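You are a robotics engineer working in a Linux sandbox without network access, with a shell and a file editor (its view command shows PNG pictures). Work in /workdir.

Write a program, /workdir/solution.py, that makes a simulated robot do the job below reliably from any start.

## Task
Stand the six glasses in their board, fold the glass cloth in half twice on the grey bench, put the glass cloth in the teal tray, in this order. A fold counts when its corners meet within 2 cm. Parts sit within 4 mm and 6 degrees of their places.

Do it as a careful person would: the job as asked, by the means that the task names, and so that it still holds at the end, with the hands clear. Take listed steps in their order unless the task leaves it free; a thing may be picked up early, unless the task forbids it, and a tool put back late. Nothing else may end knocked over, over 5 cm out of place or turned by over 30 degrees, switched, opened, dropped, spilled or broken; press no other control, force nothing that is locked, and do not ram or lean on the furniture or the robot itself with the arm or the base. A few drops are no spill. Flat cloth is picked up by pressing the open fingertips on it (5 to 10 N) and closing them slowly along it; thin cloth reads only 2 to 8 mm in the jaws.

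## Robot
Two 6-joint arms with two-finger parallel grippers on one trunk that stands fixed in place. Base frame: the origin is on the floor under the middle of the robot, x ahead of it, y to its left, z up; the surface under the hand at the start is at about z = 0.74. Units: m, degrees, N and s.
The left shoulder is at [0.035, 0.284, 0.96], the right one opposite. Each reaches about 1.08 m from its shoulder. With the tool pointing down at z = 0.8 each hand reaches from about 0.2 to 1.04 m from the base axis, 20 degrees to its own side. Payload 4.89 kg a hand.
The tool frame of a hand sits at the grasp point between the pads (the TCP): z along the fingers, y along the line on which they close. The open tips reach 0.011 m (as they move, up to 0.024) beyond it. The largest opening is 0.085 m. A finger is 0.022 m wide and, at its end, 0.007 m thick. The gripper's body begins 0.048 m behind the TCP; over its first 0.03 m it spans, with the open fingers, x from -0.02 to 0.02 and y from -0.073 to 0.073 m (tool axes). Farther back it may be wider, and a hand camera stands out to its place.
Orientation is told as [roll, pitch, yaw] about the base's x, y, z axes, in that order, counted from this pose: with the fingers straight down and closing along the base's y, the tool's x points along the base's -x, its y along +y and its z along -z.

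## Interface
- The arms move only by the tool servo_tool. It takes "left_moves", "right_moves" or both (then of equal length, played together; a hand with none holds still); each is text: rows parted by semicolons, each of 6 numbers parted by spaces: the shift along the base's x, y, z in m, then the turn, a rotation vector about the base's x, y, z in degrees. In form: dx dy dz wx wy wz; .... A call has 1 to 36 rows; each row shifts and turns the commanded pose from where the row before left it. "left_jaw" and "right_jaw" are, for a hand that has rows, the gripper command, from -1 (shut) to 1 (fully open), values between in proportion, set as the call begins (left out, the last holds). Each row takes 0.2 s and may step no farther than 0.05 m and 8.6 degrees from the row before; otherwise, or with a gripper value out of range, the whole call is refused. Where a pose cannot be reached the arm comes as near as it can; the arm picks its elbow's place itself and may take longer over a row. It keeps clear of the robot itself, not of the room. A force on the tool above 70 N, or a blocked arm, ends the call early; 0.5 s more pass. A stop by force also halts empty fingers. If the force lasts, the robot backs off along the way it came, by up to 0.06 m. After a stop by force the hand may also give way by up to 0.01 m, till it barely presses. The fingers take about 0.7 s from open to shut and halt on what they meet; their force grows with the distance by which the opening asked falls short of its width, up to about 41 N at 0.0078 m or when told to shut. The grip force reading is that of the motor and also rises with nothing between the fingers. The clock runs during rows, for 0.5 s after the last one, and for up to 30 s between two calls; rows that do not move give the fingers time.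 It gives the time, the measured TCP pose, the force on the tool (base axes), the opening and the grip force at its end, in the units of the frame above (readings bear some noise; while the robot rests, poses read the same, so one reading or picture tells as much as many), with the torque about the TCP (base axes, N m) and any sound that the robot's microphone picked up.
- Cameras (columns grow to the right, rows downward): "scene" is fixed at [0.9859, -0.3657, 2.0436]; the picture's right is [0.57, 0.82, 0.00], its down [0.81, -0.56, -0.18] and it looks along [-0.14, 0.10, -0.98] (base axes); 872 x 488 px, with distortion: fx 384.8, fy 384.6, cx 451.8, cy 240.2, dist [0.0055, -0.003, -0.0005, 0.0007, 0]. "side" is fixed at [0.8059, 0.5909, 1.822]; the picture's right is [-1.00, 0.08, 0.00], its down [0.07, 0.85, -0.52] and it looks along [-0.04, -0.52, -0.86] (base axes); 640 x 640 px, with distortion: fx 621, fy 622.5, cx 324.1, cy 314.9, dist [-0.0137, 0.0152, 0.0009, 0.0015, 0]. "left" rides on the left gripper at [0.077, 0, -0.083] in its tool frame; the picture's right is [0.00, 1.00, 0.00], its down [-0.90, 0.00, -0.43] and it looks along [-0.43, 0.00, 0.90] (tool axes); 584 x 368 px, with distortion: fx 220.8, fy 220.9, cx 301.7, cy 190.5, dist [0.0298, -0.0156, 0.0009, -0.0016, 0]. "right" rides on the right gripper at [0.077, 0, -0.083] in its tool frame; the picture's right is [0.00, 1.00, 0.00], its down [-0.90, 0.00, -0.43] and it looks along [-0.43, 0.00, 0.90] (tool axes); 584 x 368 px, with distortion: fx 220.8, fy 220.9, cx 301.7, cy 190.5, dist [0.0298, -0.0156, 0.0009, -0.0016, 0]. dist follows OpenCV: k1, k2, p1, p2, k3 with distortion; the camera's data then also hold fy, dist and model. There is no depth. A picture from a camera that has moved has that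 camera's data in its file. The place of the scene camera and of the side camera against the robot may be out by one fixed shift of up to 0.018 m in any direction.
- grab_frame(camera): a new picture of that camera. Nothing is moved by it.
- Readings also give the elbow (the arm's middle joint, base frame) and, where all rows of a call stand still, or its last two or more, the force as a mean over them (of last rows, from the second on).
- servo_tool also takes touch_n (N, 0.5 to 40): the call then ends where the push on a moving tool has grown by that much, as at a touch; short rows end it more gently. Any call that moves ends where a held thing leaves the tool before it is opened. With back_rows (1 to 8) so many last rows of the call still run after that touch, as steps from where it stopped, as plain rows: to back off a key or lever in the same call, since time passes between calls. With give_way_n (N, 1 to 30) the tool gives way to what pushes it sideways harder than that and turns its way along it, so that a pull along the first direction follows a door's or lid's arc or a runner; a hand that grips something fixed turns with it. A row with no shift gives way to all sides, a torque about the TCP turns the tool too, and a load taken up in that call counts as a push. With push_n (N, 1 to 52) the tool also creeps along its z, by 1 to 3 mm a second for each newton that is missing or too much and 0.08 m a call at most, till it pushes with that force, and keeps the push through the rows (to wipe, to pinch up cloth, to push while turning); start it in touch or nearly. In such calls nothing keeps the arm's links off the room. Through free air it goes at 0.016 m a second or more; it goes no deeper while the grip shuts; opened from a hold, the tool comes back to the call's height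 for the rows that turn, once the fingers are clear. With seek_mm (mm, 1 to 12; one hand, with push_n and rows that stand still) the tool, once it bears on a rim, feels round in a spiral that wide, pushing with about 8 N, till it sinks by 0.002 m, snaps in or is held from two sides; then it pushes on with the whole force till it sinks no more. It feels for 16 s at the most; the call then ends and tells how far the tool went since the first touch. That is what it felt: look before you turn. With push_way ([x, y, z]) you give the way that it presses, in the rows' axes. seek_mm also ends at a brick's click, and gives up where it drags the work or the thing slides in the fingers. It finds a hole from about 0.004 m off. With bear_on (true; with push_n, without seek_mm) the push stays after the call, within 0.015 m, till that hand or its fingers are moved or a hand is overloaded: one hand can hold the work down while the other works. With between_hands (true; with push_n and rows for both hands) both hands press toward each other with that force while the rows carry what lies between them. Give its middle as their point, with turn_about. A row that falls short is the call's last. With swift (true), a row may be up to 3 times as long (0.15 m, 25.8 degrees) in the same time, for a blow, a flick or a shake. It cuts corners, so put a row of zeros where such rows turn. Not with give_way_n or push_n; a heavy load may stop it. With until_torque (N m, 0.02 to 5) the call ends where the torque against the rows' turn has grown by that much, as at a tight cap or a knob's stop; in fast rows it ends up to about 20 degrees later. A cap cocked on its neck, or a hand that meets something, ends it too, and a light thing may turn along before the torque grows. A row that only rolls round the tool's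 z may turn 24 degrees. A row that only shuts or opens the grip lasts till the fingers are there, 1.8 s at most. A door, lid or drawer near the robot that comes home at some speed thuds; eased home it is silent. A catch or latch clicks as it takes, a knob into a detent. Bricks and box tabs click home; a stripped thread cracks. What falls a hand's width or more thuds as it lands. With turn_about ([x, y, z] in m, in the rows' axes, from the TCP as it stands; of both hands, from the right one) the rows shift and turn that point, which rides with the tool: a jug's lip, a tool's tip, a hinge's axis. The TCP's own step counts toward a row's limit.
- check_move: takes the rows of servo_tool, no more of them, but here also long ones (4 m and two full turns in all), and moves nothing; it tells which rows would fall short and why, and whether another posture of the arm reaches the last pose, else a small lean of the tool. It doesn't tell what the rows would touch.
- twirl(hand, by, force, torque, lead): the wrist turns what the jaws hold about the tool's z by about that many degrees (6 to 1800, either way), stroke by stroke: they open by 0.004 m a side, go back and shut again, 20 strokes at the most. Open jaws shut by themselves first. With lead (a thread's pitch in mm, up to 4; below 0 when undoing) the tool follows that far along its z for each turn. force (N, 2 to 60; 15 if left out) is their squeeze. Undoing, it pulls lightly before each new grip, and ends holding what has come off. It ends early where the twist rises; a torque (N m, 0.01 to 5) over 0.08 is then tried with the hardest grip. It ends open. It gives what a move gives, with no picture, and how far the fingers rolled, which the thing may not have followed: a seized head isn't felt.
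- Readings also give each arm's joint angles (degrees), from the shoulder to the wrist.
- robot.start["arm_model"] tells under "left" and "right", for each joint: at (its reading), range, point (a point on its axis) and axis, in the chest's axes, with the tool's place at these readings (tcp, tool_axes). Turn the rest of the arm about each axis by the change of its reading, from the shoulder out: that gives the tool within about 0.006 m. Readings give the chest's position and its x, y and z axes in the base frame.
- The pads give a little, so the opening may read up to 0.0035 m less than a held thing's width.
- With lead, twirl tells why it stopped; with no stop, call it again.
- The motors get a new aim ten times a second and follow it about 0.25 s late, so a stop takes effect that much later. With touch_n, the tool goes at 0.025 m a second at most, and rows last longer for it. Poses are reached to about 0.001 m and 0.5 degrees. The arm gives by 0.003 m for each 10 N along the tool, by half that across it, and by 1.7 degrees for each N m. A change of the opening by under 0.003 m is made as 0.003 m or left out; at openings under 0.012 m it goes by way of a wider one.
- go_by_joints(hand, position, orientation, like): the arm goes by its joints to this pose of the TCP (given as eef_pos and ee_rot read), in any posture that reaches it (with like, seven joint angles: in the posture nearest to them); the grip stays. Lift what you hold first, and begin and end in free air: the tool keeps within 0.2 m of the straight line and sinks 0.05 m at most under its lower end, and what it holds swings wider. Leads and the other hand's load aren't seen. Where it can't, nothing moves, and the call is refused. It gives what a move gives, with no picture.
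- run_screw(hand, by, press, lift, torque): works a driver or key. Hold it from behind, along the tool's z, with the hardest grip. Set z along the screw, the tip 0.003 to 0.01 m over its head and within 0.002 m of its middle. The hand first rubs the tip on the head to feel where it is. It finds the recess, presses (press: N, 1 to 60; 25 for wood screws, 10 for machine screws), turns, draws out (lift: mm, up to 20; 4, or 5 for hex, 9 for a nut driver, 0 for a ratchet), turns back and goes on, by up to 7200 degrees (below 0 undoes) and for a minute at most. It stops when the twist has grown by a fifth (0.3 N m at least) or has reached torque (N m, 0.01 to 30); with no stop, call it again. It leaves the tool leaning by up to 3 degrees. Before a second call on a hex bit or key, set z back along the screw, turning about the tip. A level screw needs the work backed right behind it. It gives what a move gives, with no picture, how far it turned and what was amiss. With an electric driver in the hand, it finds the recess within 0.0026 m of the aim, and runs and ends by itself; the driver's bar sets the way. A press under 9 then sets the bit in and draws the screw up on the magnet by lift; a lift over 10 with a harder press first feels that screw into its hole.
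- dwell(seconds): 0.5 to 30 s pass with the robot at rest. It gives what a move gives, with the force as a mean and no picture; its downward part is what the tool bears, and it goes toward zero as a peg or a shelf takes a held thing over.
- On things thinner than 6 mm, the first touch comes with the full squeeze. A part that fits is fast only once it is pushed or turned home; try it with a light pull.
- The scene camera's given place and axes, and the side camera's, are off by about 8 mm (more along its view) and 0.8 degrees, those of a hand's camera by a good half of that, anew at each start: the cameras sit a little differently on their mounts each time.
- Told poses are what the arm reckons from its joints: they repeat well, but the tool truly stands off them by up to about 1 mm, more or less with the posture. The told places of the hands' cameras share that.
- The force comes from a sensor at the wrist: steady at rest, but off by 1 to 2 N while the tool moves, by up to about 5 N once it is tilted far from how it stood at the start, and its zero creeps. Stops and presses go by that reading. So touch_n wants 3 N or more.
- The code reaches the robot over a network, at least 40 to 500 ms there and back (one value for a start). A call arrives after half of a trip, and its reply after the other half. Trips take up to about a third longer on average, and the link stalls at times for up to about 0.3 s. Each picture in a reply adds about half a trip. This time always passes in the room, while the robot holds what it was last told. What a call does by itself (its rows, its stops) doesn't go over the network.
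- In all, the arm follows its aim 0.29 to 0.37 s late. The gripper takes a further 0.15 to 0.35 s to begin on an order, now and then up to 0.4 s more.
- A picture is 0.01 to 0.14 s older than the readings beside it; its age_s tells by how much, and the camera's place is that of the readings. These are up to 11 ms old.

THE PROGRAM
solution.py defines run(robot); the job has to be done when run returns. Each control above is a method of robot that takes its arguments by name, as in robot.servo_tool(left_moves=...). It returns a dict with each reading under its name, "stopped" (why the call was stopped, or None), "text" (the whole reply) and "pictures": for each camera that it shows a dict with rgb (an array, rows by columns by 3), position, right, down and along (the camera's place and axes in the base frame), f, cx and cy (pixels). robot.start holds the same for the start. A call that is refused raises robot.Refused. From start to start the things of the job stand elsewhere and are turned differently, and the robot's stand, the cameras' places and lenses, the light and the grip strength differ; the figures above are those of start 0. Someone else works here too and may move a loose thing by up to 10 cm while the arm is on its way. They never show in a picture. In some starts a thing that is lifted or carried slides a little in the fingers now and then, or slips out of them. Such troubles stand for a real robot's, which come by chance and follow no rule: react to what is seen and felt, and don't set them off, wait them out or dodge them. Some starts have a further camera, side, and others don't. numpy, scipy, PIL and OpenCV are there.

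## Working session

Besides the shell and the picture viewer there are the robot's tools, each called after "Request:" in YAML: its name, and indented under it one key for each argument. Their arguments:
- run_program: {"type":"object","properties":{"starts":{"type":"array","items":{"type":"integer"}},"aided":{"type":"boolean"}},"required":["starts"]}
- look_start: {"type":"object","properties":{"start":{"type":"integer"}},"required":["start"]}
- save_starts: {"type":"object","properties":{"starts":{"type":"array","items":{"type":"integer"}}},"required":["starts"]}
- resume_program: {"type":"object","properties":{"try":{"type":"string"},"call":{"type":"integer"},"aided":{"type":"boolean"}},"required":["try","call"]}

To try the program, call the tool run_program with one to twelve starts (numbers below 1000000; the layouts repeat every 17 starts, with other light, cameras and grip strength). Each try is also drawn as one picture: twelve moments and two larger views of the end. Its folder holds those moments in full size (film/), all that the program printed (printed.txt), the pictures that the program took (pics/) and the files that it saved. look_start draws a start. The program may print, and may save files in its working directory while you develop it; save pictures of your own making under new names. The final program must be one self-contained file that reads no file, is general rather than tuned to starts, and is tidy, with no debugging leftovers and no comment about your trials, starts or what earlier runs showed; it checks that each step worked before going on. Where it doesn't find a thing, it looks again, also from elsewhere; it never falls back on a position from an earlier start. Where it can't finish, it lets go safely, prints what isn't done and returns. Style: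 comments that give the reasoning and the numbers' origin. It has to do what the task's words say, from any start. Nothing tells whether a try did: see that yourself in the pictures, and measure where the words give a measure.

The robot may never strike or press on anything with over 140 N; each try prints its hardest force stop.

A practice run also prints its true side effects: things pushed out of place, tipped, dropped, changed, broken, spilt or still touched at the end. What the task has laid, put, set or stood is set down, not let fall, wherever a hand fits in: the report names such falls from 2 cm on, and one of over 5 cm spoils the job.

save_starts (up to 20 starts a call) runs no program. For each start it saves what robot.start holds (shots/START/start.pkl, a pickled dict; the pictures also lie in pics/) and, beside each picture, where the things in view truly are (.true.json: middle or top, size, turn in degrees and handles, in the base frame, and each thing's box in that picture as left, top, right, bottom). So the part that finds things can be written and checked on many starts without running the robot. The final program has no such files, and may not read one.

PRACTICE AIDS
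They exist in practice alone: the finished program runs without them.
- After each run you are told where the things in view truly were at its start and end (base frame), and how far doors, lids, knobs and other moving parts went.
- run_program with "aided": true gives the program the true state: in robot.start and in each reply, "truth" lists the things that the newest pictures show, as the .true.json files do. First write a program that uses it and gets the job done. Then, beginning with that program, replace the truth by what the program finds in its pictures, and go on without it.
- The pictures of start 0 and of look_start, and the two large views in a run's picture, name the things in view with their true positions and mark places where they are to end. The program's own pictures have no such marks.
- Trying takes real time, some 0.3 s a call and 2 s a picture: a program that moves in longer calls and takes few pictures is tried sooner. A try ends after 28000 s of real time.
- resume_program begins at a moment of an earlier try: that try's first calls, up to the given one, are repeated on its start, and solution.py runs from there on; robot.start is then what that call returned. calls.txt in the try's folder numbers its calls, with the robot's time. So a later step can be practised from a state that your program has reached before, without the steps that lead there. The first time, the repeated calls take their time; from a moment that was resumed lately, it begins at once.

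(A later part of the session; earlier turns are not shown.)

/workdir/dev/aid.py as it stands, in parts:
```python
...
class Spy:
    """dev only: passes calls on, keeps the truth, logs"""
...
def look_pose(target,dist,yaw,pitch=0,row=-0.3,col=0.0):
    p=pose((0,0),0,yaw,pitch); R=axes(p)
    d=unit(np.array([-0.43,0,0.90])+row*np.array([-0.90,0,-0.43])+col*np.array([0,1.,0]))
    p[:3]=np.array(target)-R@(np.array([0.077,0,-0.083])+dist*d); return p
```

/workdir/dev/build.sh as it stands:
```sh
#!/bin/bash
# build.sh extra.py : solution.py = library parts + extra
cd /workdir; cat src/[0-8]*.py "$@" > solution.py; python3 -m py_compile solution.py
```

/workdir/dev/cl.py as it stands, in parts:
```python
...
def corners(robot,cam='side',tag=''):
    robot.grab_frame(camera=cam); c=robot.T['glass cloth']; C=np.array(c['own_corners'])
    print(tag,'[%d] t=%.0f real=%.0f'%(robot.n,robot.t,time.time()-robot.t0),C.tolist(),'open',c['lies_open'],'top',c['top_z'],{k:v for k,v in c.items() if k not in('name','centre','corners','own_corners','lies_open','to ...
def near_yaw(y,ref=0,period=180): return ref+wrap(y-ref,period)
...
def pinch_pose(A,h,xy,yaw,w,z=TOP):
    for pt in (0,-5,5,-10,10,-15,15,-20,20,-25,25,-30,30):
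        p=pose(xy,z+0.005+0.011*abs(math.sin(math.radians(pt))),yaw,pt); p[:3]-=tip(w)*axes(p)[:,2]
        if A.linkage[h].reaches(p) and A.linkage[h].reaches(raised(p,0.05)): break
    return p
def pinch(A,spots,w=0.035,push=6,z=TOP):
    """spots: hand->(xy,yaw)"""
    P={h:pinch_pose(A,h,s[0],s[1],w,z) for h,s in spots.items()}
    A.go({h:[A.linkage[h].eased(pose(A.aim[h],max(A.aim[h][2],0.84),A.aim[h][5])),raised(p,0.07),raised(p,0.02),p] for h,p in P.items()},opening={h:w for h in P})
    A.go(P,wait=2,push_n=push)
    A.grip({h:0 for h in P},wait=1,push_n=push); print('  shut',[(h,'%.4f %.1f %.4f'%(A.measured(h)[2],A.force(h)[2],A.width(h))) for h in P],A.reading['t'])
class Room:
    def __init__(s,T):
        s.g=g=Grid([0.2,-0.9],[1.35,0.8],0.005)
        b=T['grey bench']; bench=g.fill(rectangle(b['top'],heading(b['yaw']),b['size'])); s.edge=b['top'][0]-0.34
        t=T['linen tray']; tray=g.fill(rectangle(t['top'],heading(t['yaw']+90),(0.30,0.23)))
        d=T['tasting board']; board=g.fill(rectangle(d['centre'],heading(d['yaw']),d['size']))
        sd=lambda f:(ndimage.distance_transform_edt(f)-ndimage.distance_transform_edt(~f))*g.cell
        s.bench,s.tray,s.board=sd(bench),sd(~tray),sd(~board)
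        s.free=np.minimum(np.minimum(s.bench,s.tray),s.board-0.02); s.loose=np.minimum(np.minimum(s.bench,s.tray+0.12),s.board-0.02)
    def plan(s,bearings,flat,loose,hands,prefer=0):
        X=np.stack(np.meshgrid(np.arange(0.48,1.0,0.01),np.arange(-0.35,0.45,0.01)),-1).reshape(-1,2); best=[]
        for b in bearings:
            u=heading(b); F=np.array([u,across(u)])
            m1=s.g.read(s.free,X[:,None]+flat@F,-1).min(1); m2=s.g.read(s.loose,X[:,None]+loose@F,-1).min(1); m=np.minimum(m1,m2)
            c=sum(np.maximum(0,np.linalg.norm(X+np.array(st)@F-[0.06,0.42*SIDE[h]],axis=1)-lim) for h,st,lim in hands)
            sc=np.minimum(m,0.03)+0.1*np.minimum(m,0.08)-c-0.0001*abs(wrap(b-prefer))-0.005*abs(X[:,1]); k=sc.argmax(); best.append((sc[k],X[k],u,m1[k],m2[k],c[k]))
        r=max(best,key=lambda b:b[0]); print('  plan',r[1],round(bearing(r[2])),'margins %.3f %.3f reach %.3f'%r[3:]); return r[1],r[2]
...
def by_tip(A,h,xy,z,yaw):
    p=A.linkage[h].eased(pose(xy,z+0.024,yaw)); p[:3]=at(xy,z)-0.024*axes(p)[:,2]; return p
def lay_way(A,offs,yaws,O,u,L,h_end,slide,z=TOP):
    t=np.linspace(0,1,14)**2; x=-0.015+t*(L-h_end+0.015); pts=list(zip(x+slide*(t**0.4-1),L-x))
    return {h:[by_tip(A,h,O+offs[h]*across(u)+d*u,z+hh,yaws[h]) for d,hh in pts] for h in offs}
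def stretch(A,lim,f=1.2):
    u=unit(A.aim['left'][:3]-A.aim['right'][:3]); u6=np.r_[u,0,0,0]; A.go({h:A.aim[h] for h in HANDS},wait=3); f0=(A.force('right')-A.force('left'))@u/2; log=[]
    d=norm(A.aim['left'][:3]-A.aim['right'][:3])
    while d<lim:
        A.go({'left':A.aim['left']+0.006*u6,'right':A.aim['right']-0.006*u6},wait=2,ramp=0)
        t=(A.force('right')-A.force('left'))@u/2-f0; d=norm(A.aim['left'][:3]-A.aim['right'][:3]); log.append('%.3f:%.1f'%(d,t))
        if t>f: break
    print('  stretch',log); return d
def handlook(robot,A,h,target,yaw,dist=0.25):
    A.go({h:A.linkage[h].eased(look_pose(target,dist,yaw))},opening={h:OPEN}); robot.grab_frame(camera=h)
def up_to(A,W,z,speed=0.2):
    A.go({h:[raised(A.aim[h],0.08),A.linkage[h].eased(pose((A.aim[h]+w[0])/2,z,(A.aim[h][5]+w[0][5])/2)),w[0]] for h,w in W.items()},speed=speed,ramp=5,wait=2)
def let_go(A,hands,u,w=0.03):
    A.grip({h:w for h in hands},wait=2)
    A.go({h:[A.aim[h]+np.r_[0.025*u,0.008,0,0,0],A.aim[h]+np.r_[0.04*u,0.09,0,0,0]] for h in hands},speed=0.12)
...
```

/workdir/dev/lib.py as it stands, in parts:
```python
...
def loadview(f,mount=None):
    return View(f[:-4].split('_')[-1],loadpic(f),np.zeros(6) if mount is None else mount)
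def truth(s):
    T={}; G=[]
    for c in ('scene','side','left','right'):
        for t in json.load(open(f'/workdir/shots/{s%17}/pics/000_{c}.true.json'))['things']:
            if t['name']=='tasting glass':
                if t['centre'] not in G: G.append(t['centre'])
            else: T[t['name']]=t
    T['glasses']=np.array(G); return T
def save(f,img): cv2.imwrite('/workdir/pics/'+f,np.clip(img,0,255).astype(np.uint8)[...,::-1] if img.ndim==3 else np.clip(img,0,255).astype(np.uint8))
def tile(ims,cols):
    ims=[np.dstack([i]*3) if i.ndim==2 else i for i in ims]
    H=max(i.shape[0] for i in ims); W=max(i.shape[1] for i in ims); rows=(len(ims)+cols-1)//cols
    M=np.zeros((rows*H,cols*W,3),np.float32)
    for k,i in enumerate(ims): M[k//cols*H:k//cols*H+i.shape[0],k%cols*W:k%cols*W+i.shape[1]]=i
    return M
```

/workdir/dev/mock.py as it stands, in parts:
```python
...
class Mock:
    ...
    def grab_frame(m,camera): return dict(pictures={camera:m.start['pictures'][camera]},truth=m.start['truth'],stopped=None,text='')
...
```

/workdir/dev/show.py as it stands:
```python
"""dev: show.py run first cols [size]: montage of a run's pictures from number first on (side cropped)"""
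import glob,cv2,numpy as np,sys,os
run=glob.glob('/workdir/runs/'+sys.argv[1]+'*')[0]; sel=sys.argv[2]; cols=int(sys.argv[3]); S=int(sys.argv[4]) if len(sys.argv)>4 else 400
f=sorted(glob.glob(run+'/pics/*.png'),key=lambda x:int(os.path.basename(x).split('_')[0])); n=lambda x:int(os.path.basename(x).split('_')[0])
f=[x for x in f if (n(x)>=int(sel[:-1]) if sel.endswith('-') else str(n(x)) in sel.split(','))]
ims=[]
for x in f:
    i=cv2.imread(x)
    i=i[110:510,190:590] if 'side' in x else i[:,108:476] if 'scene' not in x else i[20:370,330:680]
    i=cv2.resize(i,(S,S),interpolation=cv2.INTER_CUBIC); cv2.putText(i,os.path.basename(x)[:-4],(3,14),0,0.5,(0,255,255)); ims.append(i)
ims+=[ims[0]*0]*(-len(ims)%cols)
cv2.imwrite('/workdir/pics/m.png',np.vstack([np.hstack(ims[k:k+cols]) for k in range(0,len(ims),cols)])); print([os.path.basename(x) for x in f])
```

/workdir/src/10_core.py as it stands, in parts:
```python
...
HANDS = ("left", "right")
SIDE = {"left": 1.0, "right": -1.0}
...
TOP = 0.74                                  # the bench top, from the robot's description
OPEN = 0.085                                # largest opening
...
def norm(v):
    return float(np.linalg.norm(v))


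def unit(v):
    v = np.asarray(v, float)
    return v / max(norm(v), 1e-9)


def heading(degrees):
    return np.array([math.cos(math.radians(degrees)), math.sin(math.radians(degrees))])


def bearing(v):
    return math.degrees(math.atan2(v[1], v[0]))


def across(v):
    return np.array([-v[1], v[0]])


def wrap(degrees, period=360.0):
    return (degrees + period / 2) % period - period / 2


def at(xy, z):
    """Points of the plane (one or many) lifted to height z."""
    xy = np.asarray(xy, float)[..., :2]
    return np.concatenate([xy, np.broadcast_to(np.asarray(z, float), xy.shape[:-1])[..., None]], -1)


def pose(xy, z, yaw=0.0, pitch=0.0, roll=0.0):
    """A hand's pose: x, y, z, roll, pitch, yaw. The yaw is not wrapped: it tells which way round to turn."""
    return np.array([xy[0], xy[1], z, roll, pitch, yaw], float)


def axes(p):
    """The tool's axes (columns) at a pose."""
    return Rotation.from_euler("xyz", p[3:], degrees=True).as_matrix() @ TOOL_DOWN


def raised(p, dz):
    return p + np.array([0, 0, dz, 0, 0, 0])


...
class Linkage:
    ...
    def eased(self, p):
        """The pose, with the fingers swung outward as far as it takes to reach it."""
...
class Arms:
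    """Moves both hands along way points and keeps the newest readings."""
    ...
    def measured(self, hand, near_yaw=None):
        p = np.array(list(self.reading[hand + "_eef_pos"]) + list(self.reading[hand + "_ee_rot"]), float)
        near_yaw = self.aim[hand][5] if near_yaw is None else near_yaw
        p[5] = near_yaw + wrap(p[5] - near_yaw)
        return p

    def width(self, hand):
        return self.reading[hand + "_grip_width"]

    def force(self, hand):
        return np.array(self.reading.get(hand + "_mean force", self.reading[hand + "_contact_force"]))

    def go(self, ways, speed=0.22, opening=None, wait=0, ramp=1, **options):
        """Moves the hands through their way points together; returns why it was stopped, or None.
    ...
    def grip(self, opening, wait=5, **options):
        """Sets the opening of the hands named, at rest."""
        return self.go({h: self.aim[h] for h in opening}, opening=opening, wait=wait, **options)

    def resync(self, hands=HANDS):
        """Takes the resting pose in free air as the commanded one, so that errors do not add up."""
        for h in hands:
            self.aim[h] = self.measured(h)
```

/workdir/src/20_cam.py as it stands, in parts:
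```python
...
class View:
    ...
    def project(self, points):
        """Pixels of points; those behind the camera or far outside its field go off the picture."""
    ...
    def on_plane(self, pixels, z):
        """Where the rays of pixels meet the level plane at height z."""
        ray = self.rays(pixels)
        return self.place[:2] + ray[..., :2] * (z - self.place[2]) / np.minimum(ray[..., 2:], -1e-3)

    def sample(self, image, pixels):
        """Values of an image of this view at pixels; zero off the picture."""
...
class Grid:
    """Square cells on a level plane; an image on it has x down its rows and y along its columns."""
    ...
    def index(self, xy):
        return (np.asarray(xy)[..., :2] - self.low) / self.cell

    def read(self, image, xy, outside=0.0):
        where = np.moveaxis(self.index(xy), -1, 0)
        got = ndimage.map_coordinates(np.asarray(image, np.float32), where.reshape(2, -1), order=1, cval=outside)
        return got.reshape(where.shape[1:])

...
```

```bash
cd /workdir && python3 - <<'E'
s=open('dev/cl.py').read()
old=s[s.index("def pinch(A,spots"):s.index("class Room")]
new='''def pinch(A,spots,w=0.035,push=8,z=TOP):
    """spots: hand->(xy,yaw)"""
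    P={h:pinch_pose(A,h,s[0],s[1],w,z) for h,s in spots.items()}
    A.go({h:[A.linkage[h].eased(pose(A.aim[h],max(A.aim[h][2],0.84),A.aim[h][5])),raised(p,0.07),raised(p,0.02),raised(p,-0.002)] for h,p in P.items()},opening={h:w for h in P})
    for k in range(3):
        A.go({h:A.aim[h] for h in P},wait=4,push_n=push)
        if min(A.force(h)[2] for h in P)>0.7*push: break
    A.grip({h:0 for h in P},wait=1,push_n=push); print('  shut',[(h,'%.4f %.1f %.4f'%(A.measured(h)[2],A.force(h)[2],A.width(h))) for h in P],A.reading['t'])
def halve(robot,A,spots,depth,O,u,w=0.035,slide=0.03,push=8,z=TOP,z0=TOP,tag='',turn=0):
    pinch(A,spots,w,push,z0)
    mid=np.mean([s[0] for s in spots.values()],0); n=across(heading(bearing(u)-turn))
    offs={h:(s[0]-mid)@n for h,s in spots.items()}
    W=lay_way(A,offs,{h:s[1]+turn for h,s in spots.items()},O,u,depth,0.005,slide,z)
    A.go({h:raised(A.aim[h],depth+0.015) for h in spots},speed=0.15,ramp=3,wait=1); corners(robot,tag=tag+' up'); print([A.width(h) for h in spots])
    if z>TOP: A.go({h:raised(A.aim[h],0.04) for h in spots})
    A.go({h:[raised(w[0],0.03*(z>TOP)),w[0]] for h,w in W.items()},speed=0.12,ramp=4,wait=2)
    A.go({h:w[1:] for h,w in W.items()},speed=0.1,ramp=2); corners(robot,tag=tag+' laid')
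    let_go(A,list(spots),u,0.024); A.resync(); return corners(robot,tag=tag+' free')
'''
s=s.replace(old,new)
old=s[s.index("def stretch("):s.index("def handlook")]
new='''def stretch(A,lim,f=1.5):
    u=unit(A.aim['left'][:3]-A.aim['right'][:3]); u6=np.r_[u,0,0,0]; A.go({h:A.aim[h] for h in HANDS},wait=3); f0=(A.force('right')-A.force('left'))@u/2; log=[]
    span=lambda:norm(sum(SIDE[h]*(A.aim[h][:3]+0.024*axes(A.aim[h])[:,2]) for h in HANDS)); d=span()
    while d<lim:
        A.go({'left':A.aim['left']+0.004*u6,'right':A.aim['right']-0.004*u6},wait=2,ramp=0)
        t=(A.force('right')-A.force('left'))@u/2-f0; d=span(); log.append('%.3f:%.1f'%(d,t))
        if t>f: break
    print('  stretch',log); return d-max(t,0)*0.002
'''
s=s.replace(old,new)
open('dev/cl.py','w').write(s)
E
cat > dev/x.py <<'E'

def run(robot):
    robot=Spy(robot); A=Arms(robot); C=corners(robot,'scene')
    b=unit(unit(C[1,:2]-C[2,:2])+unit(C[3,:2]-C[2,:2])); pinch(A,{'right':(C[2,:2]+0.028*b,near_yaw(bearing(b),0))})
    O=np.array([0.795,-0.095]); u=heading(180); yw={'left':-45,'right':-135}
    W=lay_way(A,{h:-SIDE[h]*0.18 for h in HANDS},yw,O,u,0.28,0.005,0.03); up_to(A,W,1.0); d=stretch(A,0.42); corners(robot,tag='hang')
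    W=lay_way(A,{h:-SIDE[h]*d/2 for h in HANDS},yw,O,u,0.28,0.005,0.03)
    A.go({h:w[1:] for h,w in W.items()},speed=0.13,ramp=3); C=corners(robot,tag='laid')
    let_go(A,HANDS,u*0.3); A.resync()
    A.go({'left':look_pose((0.66,0.02,0.74),0.33,-90),'right':look_pose((0.66,-0.24,0.74),0.33,90)},opening={h:OPEN for h in HANDS}); C=corners(robot,tag='flat')
    robot.grab_frame(camera='left'); robot.grab_frame(camera='right')
    a=unit(C[0,:2]-C[3,:2]); n=across(a); m=(C[0,:2]+C[3,:2])/2+0.15*n; l=norm(C[0,:2]-C[3,:2])/2-0.025
    C=halve(robot,A,{'left':(m+l*a,bearing(-a)),'right':(m-l*a,bearing(a))},0.15,np.array([0.76,-0.08]),heading(180),turn=wrap(180-bearing(n)),tag='fold1')
    print('gaps',norm(C[0]-C[1]),norm(C[2]-C[3]))
    A.go({'left':look_pose((0.68,0.02,0.74),0.3,-90),'right':look_pose((0.68,-0.2,0.74),0.3,90)},opening={h:OPEN for h in HANDS}); robot.grab_frame(camera='left'); robot.grab_frame(camera='right')
E
dev/build.sh dev/aid.py dev/cl.py dev/x.py && python3 dev/mock.py 0 | tail -1 | cut -c1-200
```

```text
gaps 0.09886354231970446 0.2209094837258011
```

Request:
resume_program:
  try: "runs/010_start0"
  call: 102
  aided: true

```text
start 0: the program ran to its end; ended at 240 s after 33 calls; force stops 0; side effects: none; picture: runs/016_start0/film.png
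truly, at the start (base frame, m): tasting board middle [0.894, 0.167, 0.75], turned -154.0 degrees; tasting glass middle [0.617, -0.039, 0.77], turned -131.0 degrees; tasting glass middle [0.7, 0.235, 0.77], turned 172.0 degrees; tasting glass middle [0.541, 0.29, 0.77], turned -137.0 degrees; tasting glass middle [0.581, 0.105, 0.77], turned -35.0 degrees; tasting glass middle [0.691, 0.316, 0.77], turned -8.0 degrees; tasting glass middle [0.746, -0.007, 0.77], turned -59.0 degrees; glass cloth middle [0.657, -0.157, 0.761], its own corners [[0.655, -0.058, 0.755], [0.741, -0.105, 0.742], [0.697, -0.145, 0.794], [0.507, -0.246, 0.744]], 26% lying open; grey bench top [0.83, -0.15, 0.74], turned -90.0 degrees; linen tray top [0.722, -0.43, 0.744], turned -93.0 degrees; teal tray middle [0.722, -0.43, 0.752], turned -93.0 degrees
truly, at the end (base frame, m): tasting board middle [0.894, 0.167, 0.75], turned -154.0 degrees; tasting glass middle [0.851, 0.11, 0.776], turned -131.0 degrees; tasting glass middle [0.966, 0.164, 0.776], turned 170.0 degrees; tasting glass middle [0.823, 0.167, 0.776], turned -137.0 degrees; tasting glass middle [0.88, 0.194, 0.776], turned -35.0 degrees; tasting glass middle [0.909, 0.137, 0.776], turned -8.0 degrees; tasting glass middle [0.937, 0.223, 0.776], turned -59.0 degrees; glass cloth middle [0.686, -0.076, 0.746], its own corners [[0.755, 0.141, 0.741], [0.699, 0.135, 0.741], [0.703, -0.284, 0.742], [0.741, -0.292, 0.741]], 53% lying open; grey bench top [0.83, -0.15, 0.74], turned -90.0 degrees; linen tray top [0.722, -0.43, 0.744], turned -93.0 degrees; teal tray middle [0.722, -0.43, 0.752], turned -93.0 degrees
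 [1] t=0 real=2 [[0.605, 0.065, 0.741], [0.52, 0.185, 0.77], [0.713, -0.155, 0.741], [0.473, -0.307, 0.765]] open 0.54 top 0.776 
  shut [('right', '0.7658 8.8 0.0015')] 183.6
  stretch ['0.368:-0.1', '0.376:-0.1', '0.384:0.5', '0.392:2.8']
hang [11] t=196 real=53 [[0.821, 0.085, 0.754], [0.829, 0.111, 1.045], [0.833, -0.302, 1.006], [0.807, -0.321, 0.799]] open 0.1 top 1.047 
laid [13] t=201 real=71 [[0.754, 0.105, 0.741], [0.509, 0.108, 0.757], [0.518, -0.307, 0.746], [0.727, -0.314, 0.75]] open 0.78 top 0.761 
flat [17] t=213 real=93 [[0.751, 0.107, 0.741], [0.52, 0.103, 0.77], [0.536, -0.309, 0.743], [0.724, -0.314, 0.751]] open 0.79 top 0.77 
  shut [('left', '0.7655 7.9 0.0025'), ('right', '0.7660 7.8 0.0065')] 222.6
fold1 up [24] t=225 real=146 [[0.611, 0.132, 0.75], [0.61, 0.108, 0.811], [0.57, -0.297, 0.797], [0.599, -0.298, 0.741]] open 0.21 top 0.916 
[0.0019, 0.0015]
fold1 laid [27] t=233 real=172 [[0.755, 0.142, 0.741], [0.698, 0.136, 0.741], [0.697, -0.285, 0.746], [0.739, -0.292, 0.741]] open 0.52 top 0.77 
fold1 free [30] t=238 real=185 [[0.755, 0.141, 0.741], [0.699, 0.135, 0.741], [0.703, -0.284, 0.742], [0.741, -0.292, 0.741]] open 0.53 top 0.769 
gaps 0.05632051136131494 0.0388458491991101
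```

```bash
cd /workdir && python3 dev/show.py 016 132- 4 368
```

```text
['140_side.png', '143_side.png', '148_side.png', '149_left.png', '150_right.png', '156_side.png', '159_side.png', '163_side.png', '165_left.png', '166_right.png']
```

View /workdir/pics/m.png

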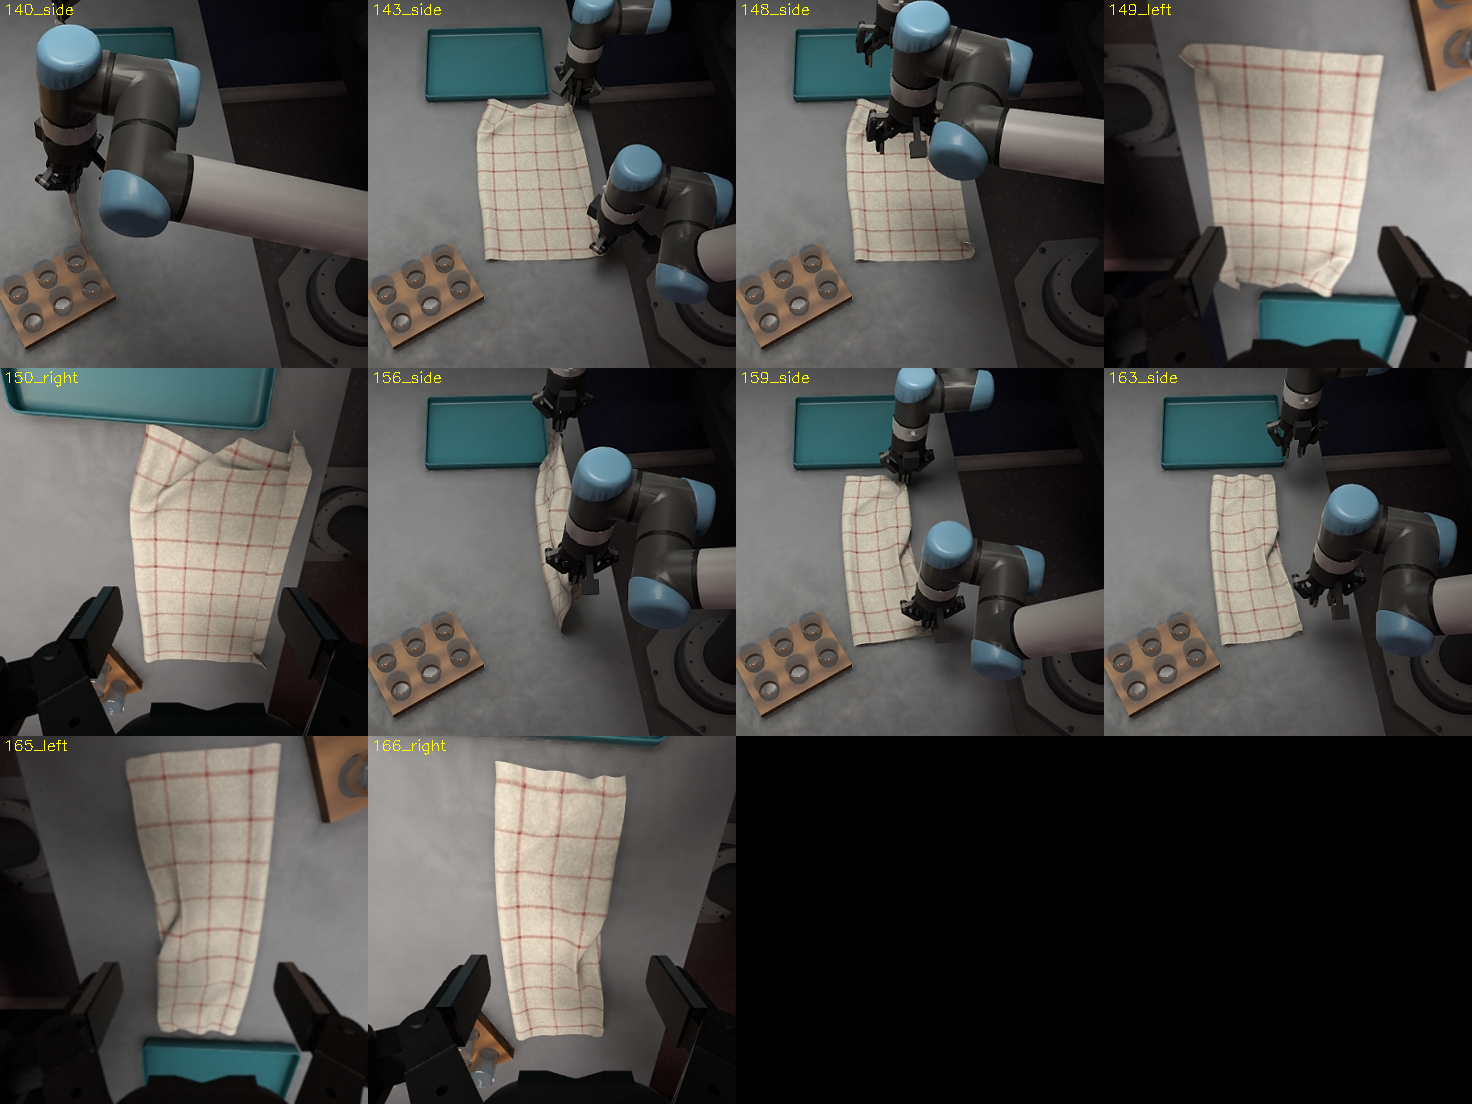

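```bash
cd /workdir && cat > dev/x.py <<'E'

def run(robot):
    robot=Spy(robot); A=Arms(robot); C=corners(robot,'scene'); A.aim['right'][5]=near_yaw(A.aim['right'][5],-135,360)
    def W(b,d=0.384,z=1.12,c=(0.68,-0.02)): return {h:by_tip(A,h,np.array(c)+SIDE[h]*d/2*heading(b),z,(-45 if h=='left' else -135)+(b-90)) for h in HANDS}
    A.go({h:[W(b)[h] for b in (90,105,120,135,150)] for h in HANDS},speed=0.15,ramp=3,wait=5); corners(robot,tag='turned'); robot.grab_frame(camera='scene')
    for k in range(2):
        A.go({h:[raised(A.aim[h],0.04),raised(A.aim[h],0.08),raised(A.aim[h],0.04),A.aim[h]]*2 for h in HANDS},speed=0.24,ramp=0,wait=6); corners(robot,tag='shaken')
E
dev/build.sh dev/aid.py dev/cl.py dev/x.py && python3 dev/mock.py 0 | tail -1 | cut -c1-200
```

```text
shaken [8] t=14 real=0 [[0.655, -0.058, 0.755], [0.741, -0.105, 0.742], [0.697, -0.145, 0.794], [0.507, -0.246, 0.744]] open 0.26 top 0.8 
```

Request:
resume_program:
  try: "runs/016_start0"
  call: 113
  aided: true

```text
start 0: the program ran to its end; ended at 205 s after 8 calls; force stops 0; side effects: glass cloth is still touched; picture: runs/017_start0/film.png
truly, at the start (base frame, m): tasting board middle [0.894, 0.167, 0.75], turned -154.0 degrees; tasting glass middle [0.617, -0.039, 0.77], turned -131.0 degrees; tasting glass middle [0.7, 0.235, 0.77], turned 172.0 degrees; tasting glass middle [0.541, 0.29, 0.77], turned -137.0 degrees; tasting glass middle [0.581, 0.105, 0.77], turned -35.0 degrees; tasting glass middle [0.691, 0.316, 0.77], turned -8.0 degrees; tasting glass middle [0.746, -0.007, 0.77], turned -59.0 degrees; glass cloth middle [0.657, -0.157, 0.761], its own corners [[0.655, -0.058, 0.755], [0.741, -0.105, 0.742], [0.697, -0.145, 0.794],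 [0.507, -0.246, 0.744]], 26% lying open; grey bench top [0.83, -0.15, 0.74], turned -90.0 degrees; linen tray top [0.722, -0.43, 0.744], turned -93.0 degrees; teal tray middle [0.722, -0.43, 0.752], turned -93.0 degrees
truly, at the end (base frame, m): tasting board middle [0.894, 0.167, 0.75], turned -154.0 degrees; tasting glass middle [0.851, 0.11, 0.776], turned -131.0 degrees; tasting glass middle [0.966, 0.164, 0.776], turned 170.0 degrees; tasting glass middle [0.823, 0.167, 0.776], turned -137.0 degrees; tasting glass middle [0.88, 0.194, 0.776], turned -35.0 degrees; tasting glass middle [0.909, 0.137, 0.776], turned -8.0 degrees; tasting glass middle [0.937, 0.223, 0.776], turned -59.0 degrees; glass cloth middle [0.68, -0.016, 1.083], its own corners [[0.477, 0.065, 0.952], [0.499, 0.072, 1.244], [0.86, -0.125, 1.155], [0.845, -0.14, 0.939]], 10% lying open; grey bench top [0.83, -0.15, 0.74], turned -90.0 degrees; linen tray top [0.722, -0.43, 0.744], turned -93.0 degrees
 [1] t=0 real=2 [[0.821, 0.085, 0.754], [0.829, 0.111, 1.045], [0.833, -0.301, 1.006], [0.805, -0.319, 0.799]] open 0.1 top 1.048 
turned [3] t=202 real=28 [[0.508, 0.043, 0.838], [0.499, 0.072, 1.131], [0.855, -0.13, 1.092], [0.86, -0.161, 0.882]] open 0.11 top 1.132 
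   [5] ['right hand out of reach, approached as far as the arm can: row 2 (row 2: joint 3 at its end (1 is at the shoulder); short by 0.009 m and 0.0 degrees)']
shaken [6] t=203 real=39 [[0.502, 0.048, 0.905], [0.499, 0.072, 1.199], [0.854, -0.13, 1.151], [0.856, -0.16, 0.94]] open 0.11 top 1.199 
   [7] ['right hand out of reach, approached as far as the arm can: row 1 (row 1: joint 3 at its end (1 is at the shoulder); short by 0.042 m and 0.0 degrees)']
shaken [8] t=205 real=46 [[0.478, 0.066, 0.952], [0.499, 0.072, 1.244], [0.86, -0.125, 1.155], [0.844, -0.141, 0.94]] open 0.1 top 1.244
```

```bash
cd /workdir && python3 dev/show.py 017 142- 2 600
```

```text
['142_side.png', '143_scene.png', '145_side.png', '146_scene.png', '148_side.png', '150_side.png']
```

View /workdir/pics/m.png

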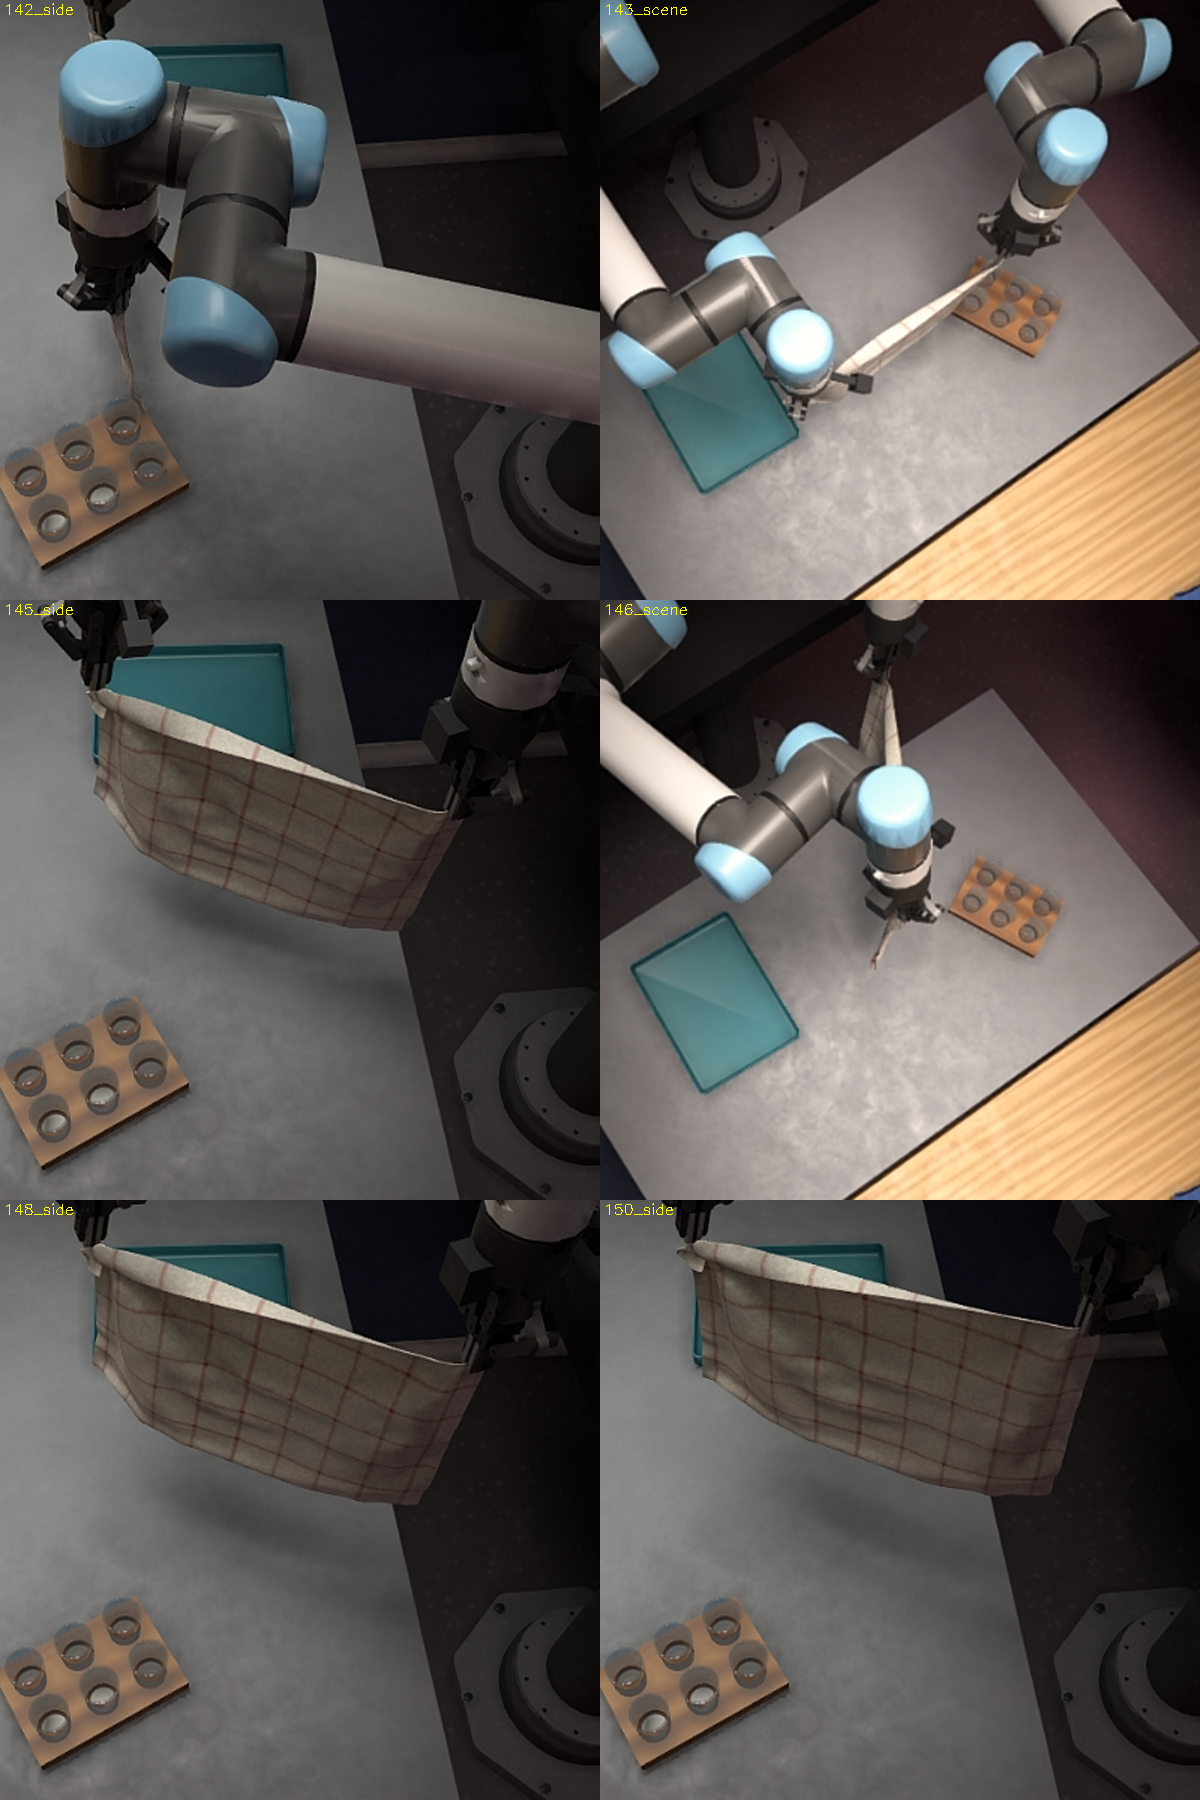

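```bash
cd /workdir && python3 - <<'E'
import cv2,numpy as np
def z(f,x,y,w,h,s): return cv2.resize(cv2.imread(f)[y:y+h,x:x+w],None,fx=s,fy=s,interpolation=cv2.INTER_CUBIC)
a=z('runs/014_start0/pics/208_left.png',170,110,260,130,3); b=z('runs/014_start0/pics/188_left.png',190,100,260,130,3)
c=z('runs/016_start0/pics/149_left.png',170,20,260,130,3); d=z('runs/016_start0/pics/150_right.png',190,40,260,130,3)
cv2.imwrite('pics/m.png',np.vstack([np.hstack([a,b]),np.hstack([c,d])]))
E
```

```text
(no output)
```

View /workdir/pics/m.png

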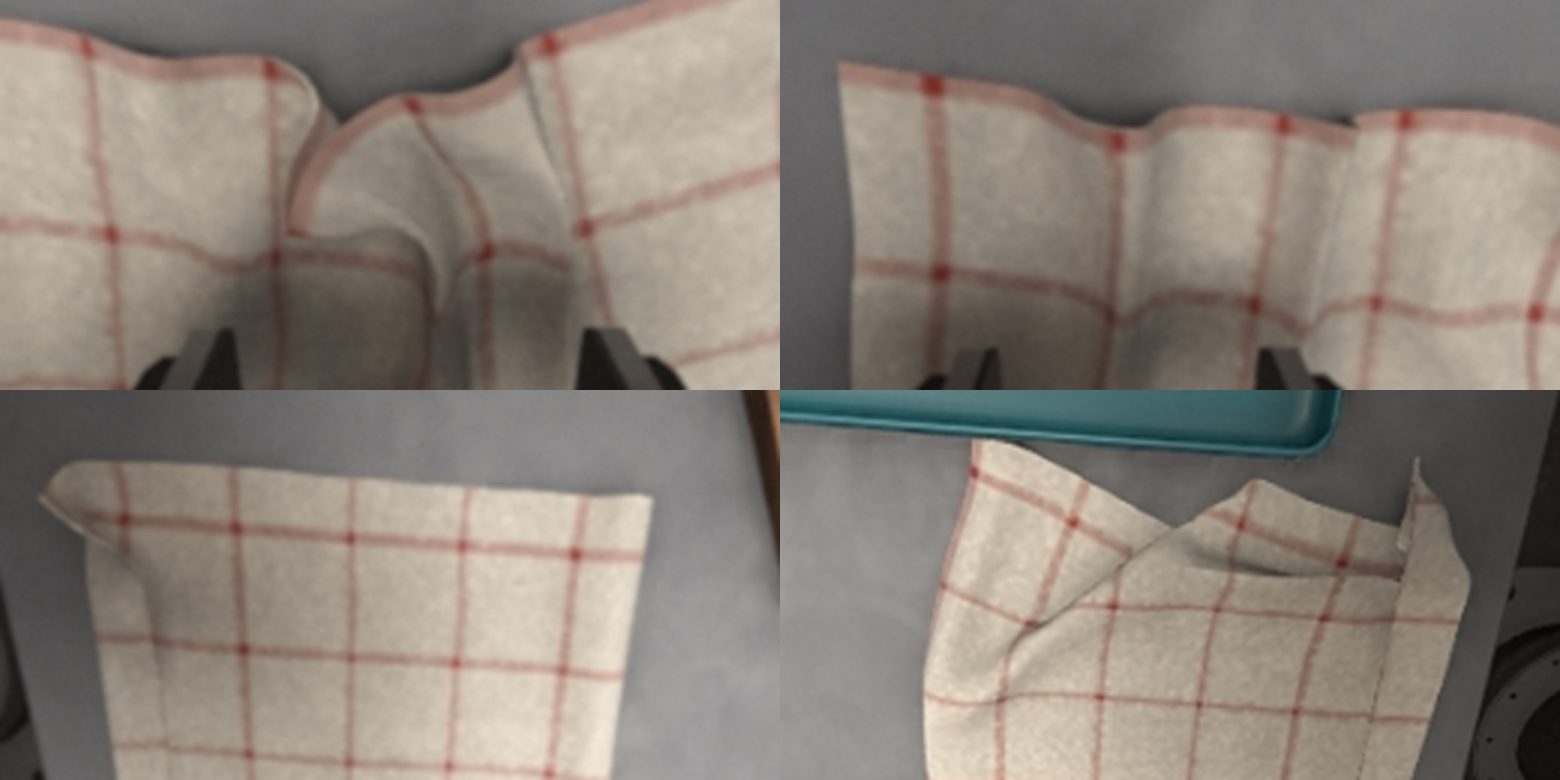

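```bash
cd /workdir/dev && cat > t_cl.py <<'E'
from lib import *
ims=[]
for s in list(range(17))+[1000]:
    T=truth(s); v=loadview(f'/workdir/shots/{s}/pics/000_side.png'); c=np.array(T['glass cloth']['centre'][:2])
    g=Grid(c-0.19,c+0.19,0.0015); im=v.sample(v.rgb,v.project(at(g.xy,0.755)))[::-1,::-1].copy()
    for k,q in enumerate(T['glass cloth']['own_corners']):
        p=g.index(v.on_plane(v.project(np.array(q)),0.755)); cv2.circle(im,(int(g.shape[1]-1-p[1]),int(g.shape[0]-1-p[0])),2,[(255,0,0),(0,255,0),(0,0,255),(255,0,255)][k],-1)
    ims.append(im)
save('m.png',tile(ims,6))
E
python3 t_cl.py
```

```text
(no output)
```

View /workdir/pics/m.png

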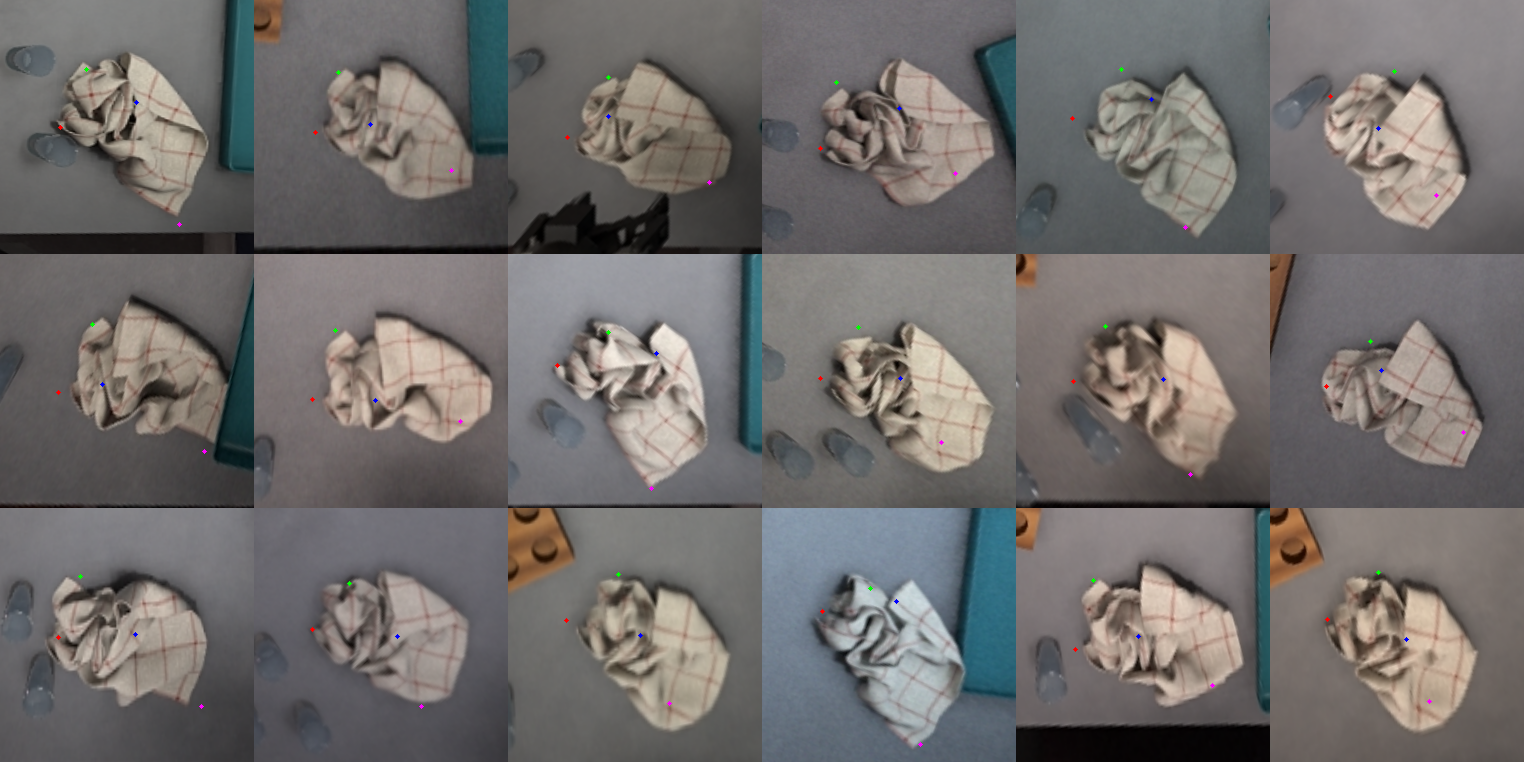

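```bash
cd /workdir && python3 - <<'E'
s=open('dev/cl.py').read()
old=s[s.index("    t=np.linspace(0,1,14)**2"):s.index("    return {h:[by_tip(A,h,O+offs")]
new='''    t=np.linspace(0,1,16)**2; x=t*(L-h_end+0.012); c=slide*(1.35*(1-np.exp(-x/0.022))-0.35*t-1); pts=list(zip(x-0.012+c,L+0.012-x))
'''
s=s.replace(old,new)
open('dev/cl.py','w').write(s)
E
cat > dev/x.py <<'E'

def run(robot):
    robot=Spy(robot); A=Arms(robot); C=corners(robot,'scene')
    a=unit(C[0,:2]-C[3,:2]); n=across(a); m=(C[0,:2]+C[3,:2])/2+0.147*n; l=norm(C[0,:2]-C[3,:2])/2-0.025; print(m+l*a,m-l*a)
    C=halve(robot,A,{'left':(m+l*a,bearing(-a)),'right':(m-l*a+0.01*a,bearing(a))},0.135,np.array([0.72,-0.06]),heading(180),turn=wrap(180-bearing(n)),tag='fold1',slide=0.055)
    print('gaps',norm(C[0]-C[1]),norm(C[2]-C[3]))
    A.go({'left':look_pose((0.66,0.04,0.74),0.25,-90),'right':look_pose((0.66,-0.16,0.74),0.25,90)},opening={h:OPEN for h in HANDS}); robot.grab_frame(camera='left'); robot.grab_frame(camera='right')
E
sed -i "s/corners(robot,tag=tag+' up'); print/corners(robot,tag=tag+' up'); robot.grab_frame(camera='scene'); print/; s/    pinch(A,spots,w,push,z0)/    pinch(A,spots,w,push,z0); corners(robot,list(spots)[0],tag+' pinched')/" dev/cl.py
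dev/build.sh dev/aid.py dev/cl.py dev/x.py && python3 dev/mock.py 0 | tail -1 | cut -c1-200
```

```text
gaps 0.09886354231970446 0.2209094837258011
```

Request:
resume_program:
  try: "runs/012_start0"
  call: 114
  aided: true

```text
start 0: the program ran to its end; ended at 225 s after 17 calls; force stops 0; side effects: none; picture: runs/018_start0/film.png
truly, at the start (base frame, m): tasting board middle [0.894, 0.167, 0.75], turned -154.0 degrees; tasting glass middle [0.617, -0.039, 0.77], turned -131.0 degrees; tasting glass middle [0.7, 0.235, 0.77], turned 172.0 degrees; tasting glass middle [0.541, 0.29, 0.77], turned -137.0 degrees; tasting glass middle [0.581, 0.105, 0.77], turned -35.0 degrees; tasting glass middle [0.691, 0.316, 0.77], turned -8.0 degrees; tasting glass middle [0.746, -0.007, 0.77], turned -59.0 degrees; glass cloth middle [0.657, -0.157, 0.761], its own corners [[0.655, -0.058, 0.755], [0.741, -0.105, 0.742], [0.697, -0.145, 0.794], [0.507, -0.246, 0.744]], 26% lying open; grey bench top [0.83, -0.15, 0.74], turned -90.0 degrees; linen tray top [0.722, -0.43, 0.744], turned -93.0 degrees; teal tray middle [0.722, -0.43, 0.752], turned -93.0 degrees
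truly, at the end (base frame, m): tasting board middle [0.894, 0.167, 0.75], turned -154.0 degrees; tasting glass middle [0.851, 0.11, 0.776], turned -131.0 degrees; tasting glass middle [0.966, 0.164, 0.776], turned 170.0 degrees; tasting glass middle [0.823, 0.167, 0.776], turned -137.0 degrees; tasting glass middle [0.88, 0.194, 0.776], turned -35.0 degrees; tasting glass middle [0.909, 0.137, 0.776], turned -8.0 degrees; tasting glass middle [0.937, 0.223, 0.776], turned -59.0 degrees; glass cloth middle [0.652, -0.065, 0.743], its own corners [[0.722, 0.153, 0.742], [0.717, 0.151, 0.741], [0.711, -0.282, 0.748], [0.721, -0.28, 0.747]], 50% lying open; grey bench top [0.83, -0.15, 0.74], turned -90.0 degrees; linen tray top [0.722, -0.43, 0.744], turned -93.0 degrees; teal tray middle [0.722, -0.43, 0.752], turned -93.0 degrees
 [1] t=0 real=1 [[0.734, 0.115, 0.741], [0.464, 0.072, 0.726], [0.467, -0.288, 0.756], [0.741, -0.314, 0.747]] open 0.81 top 0.767 
[0.5874 0.0876] [ 0.5936 -0.2914]
  shut [('left', '0.7654 7.8 0.0019'), ('right', '0.7655 6.9 0.0019')] 208.3
fold1 pinched [5] t=208 real=18 [[0.72, 0.118, 0.741], [0.468, 0.077, 0.738], [0.472, -0.294, 0.749], [0.725, -0.314, 0.751]] open 0.75 top 0.767 
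fold1 up [7] t=211 real=31 [[0.586, 0.116, 0.755], [0.585, 0.112, 0.757], [0.576, -0.318, 0.764], [0.618, -0.306, 0.759]] open 0.1 top 0.903 
[0.0019, 0.0019]
fold1 laid [11] t=219 real=81 [[0.721, 0.153, 0.742], [0.716, 0.151, 0.741], [0.71, -0.282, 0.748], [0.72, -0.281, 0.747]] open 0.49 top 0.759 
fold1 free [14] t=222 real=96 [[0.722, 0.153, 0.742], [0.717, 0.151, 0.741], [0.711, -0.282, 0.748], [0.721, -0.28, 0.747]] open 0.5 top 0.757 
gaps 0.005477225575051666 0.010246950765959597
```

```bash
cd /workdir && python3 dev/show.py 018 147- 4 368
```

```text
['150_left.png', '152_side.png', '153_scene.png', '156_side.png', '160_side.png', '162_left.png', '163_right.png']
```

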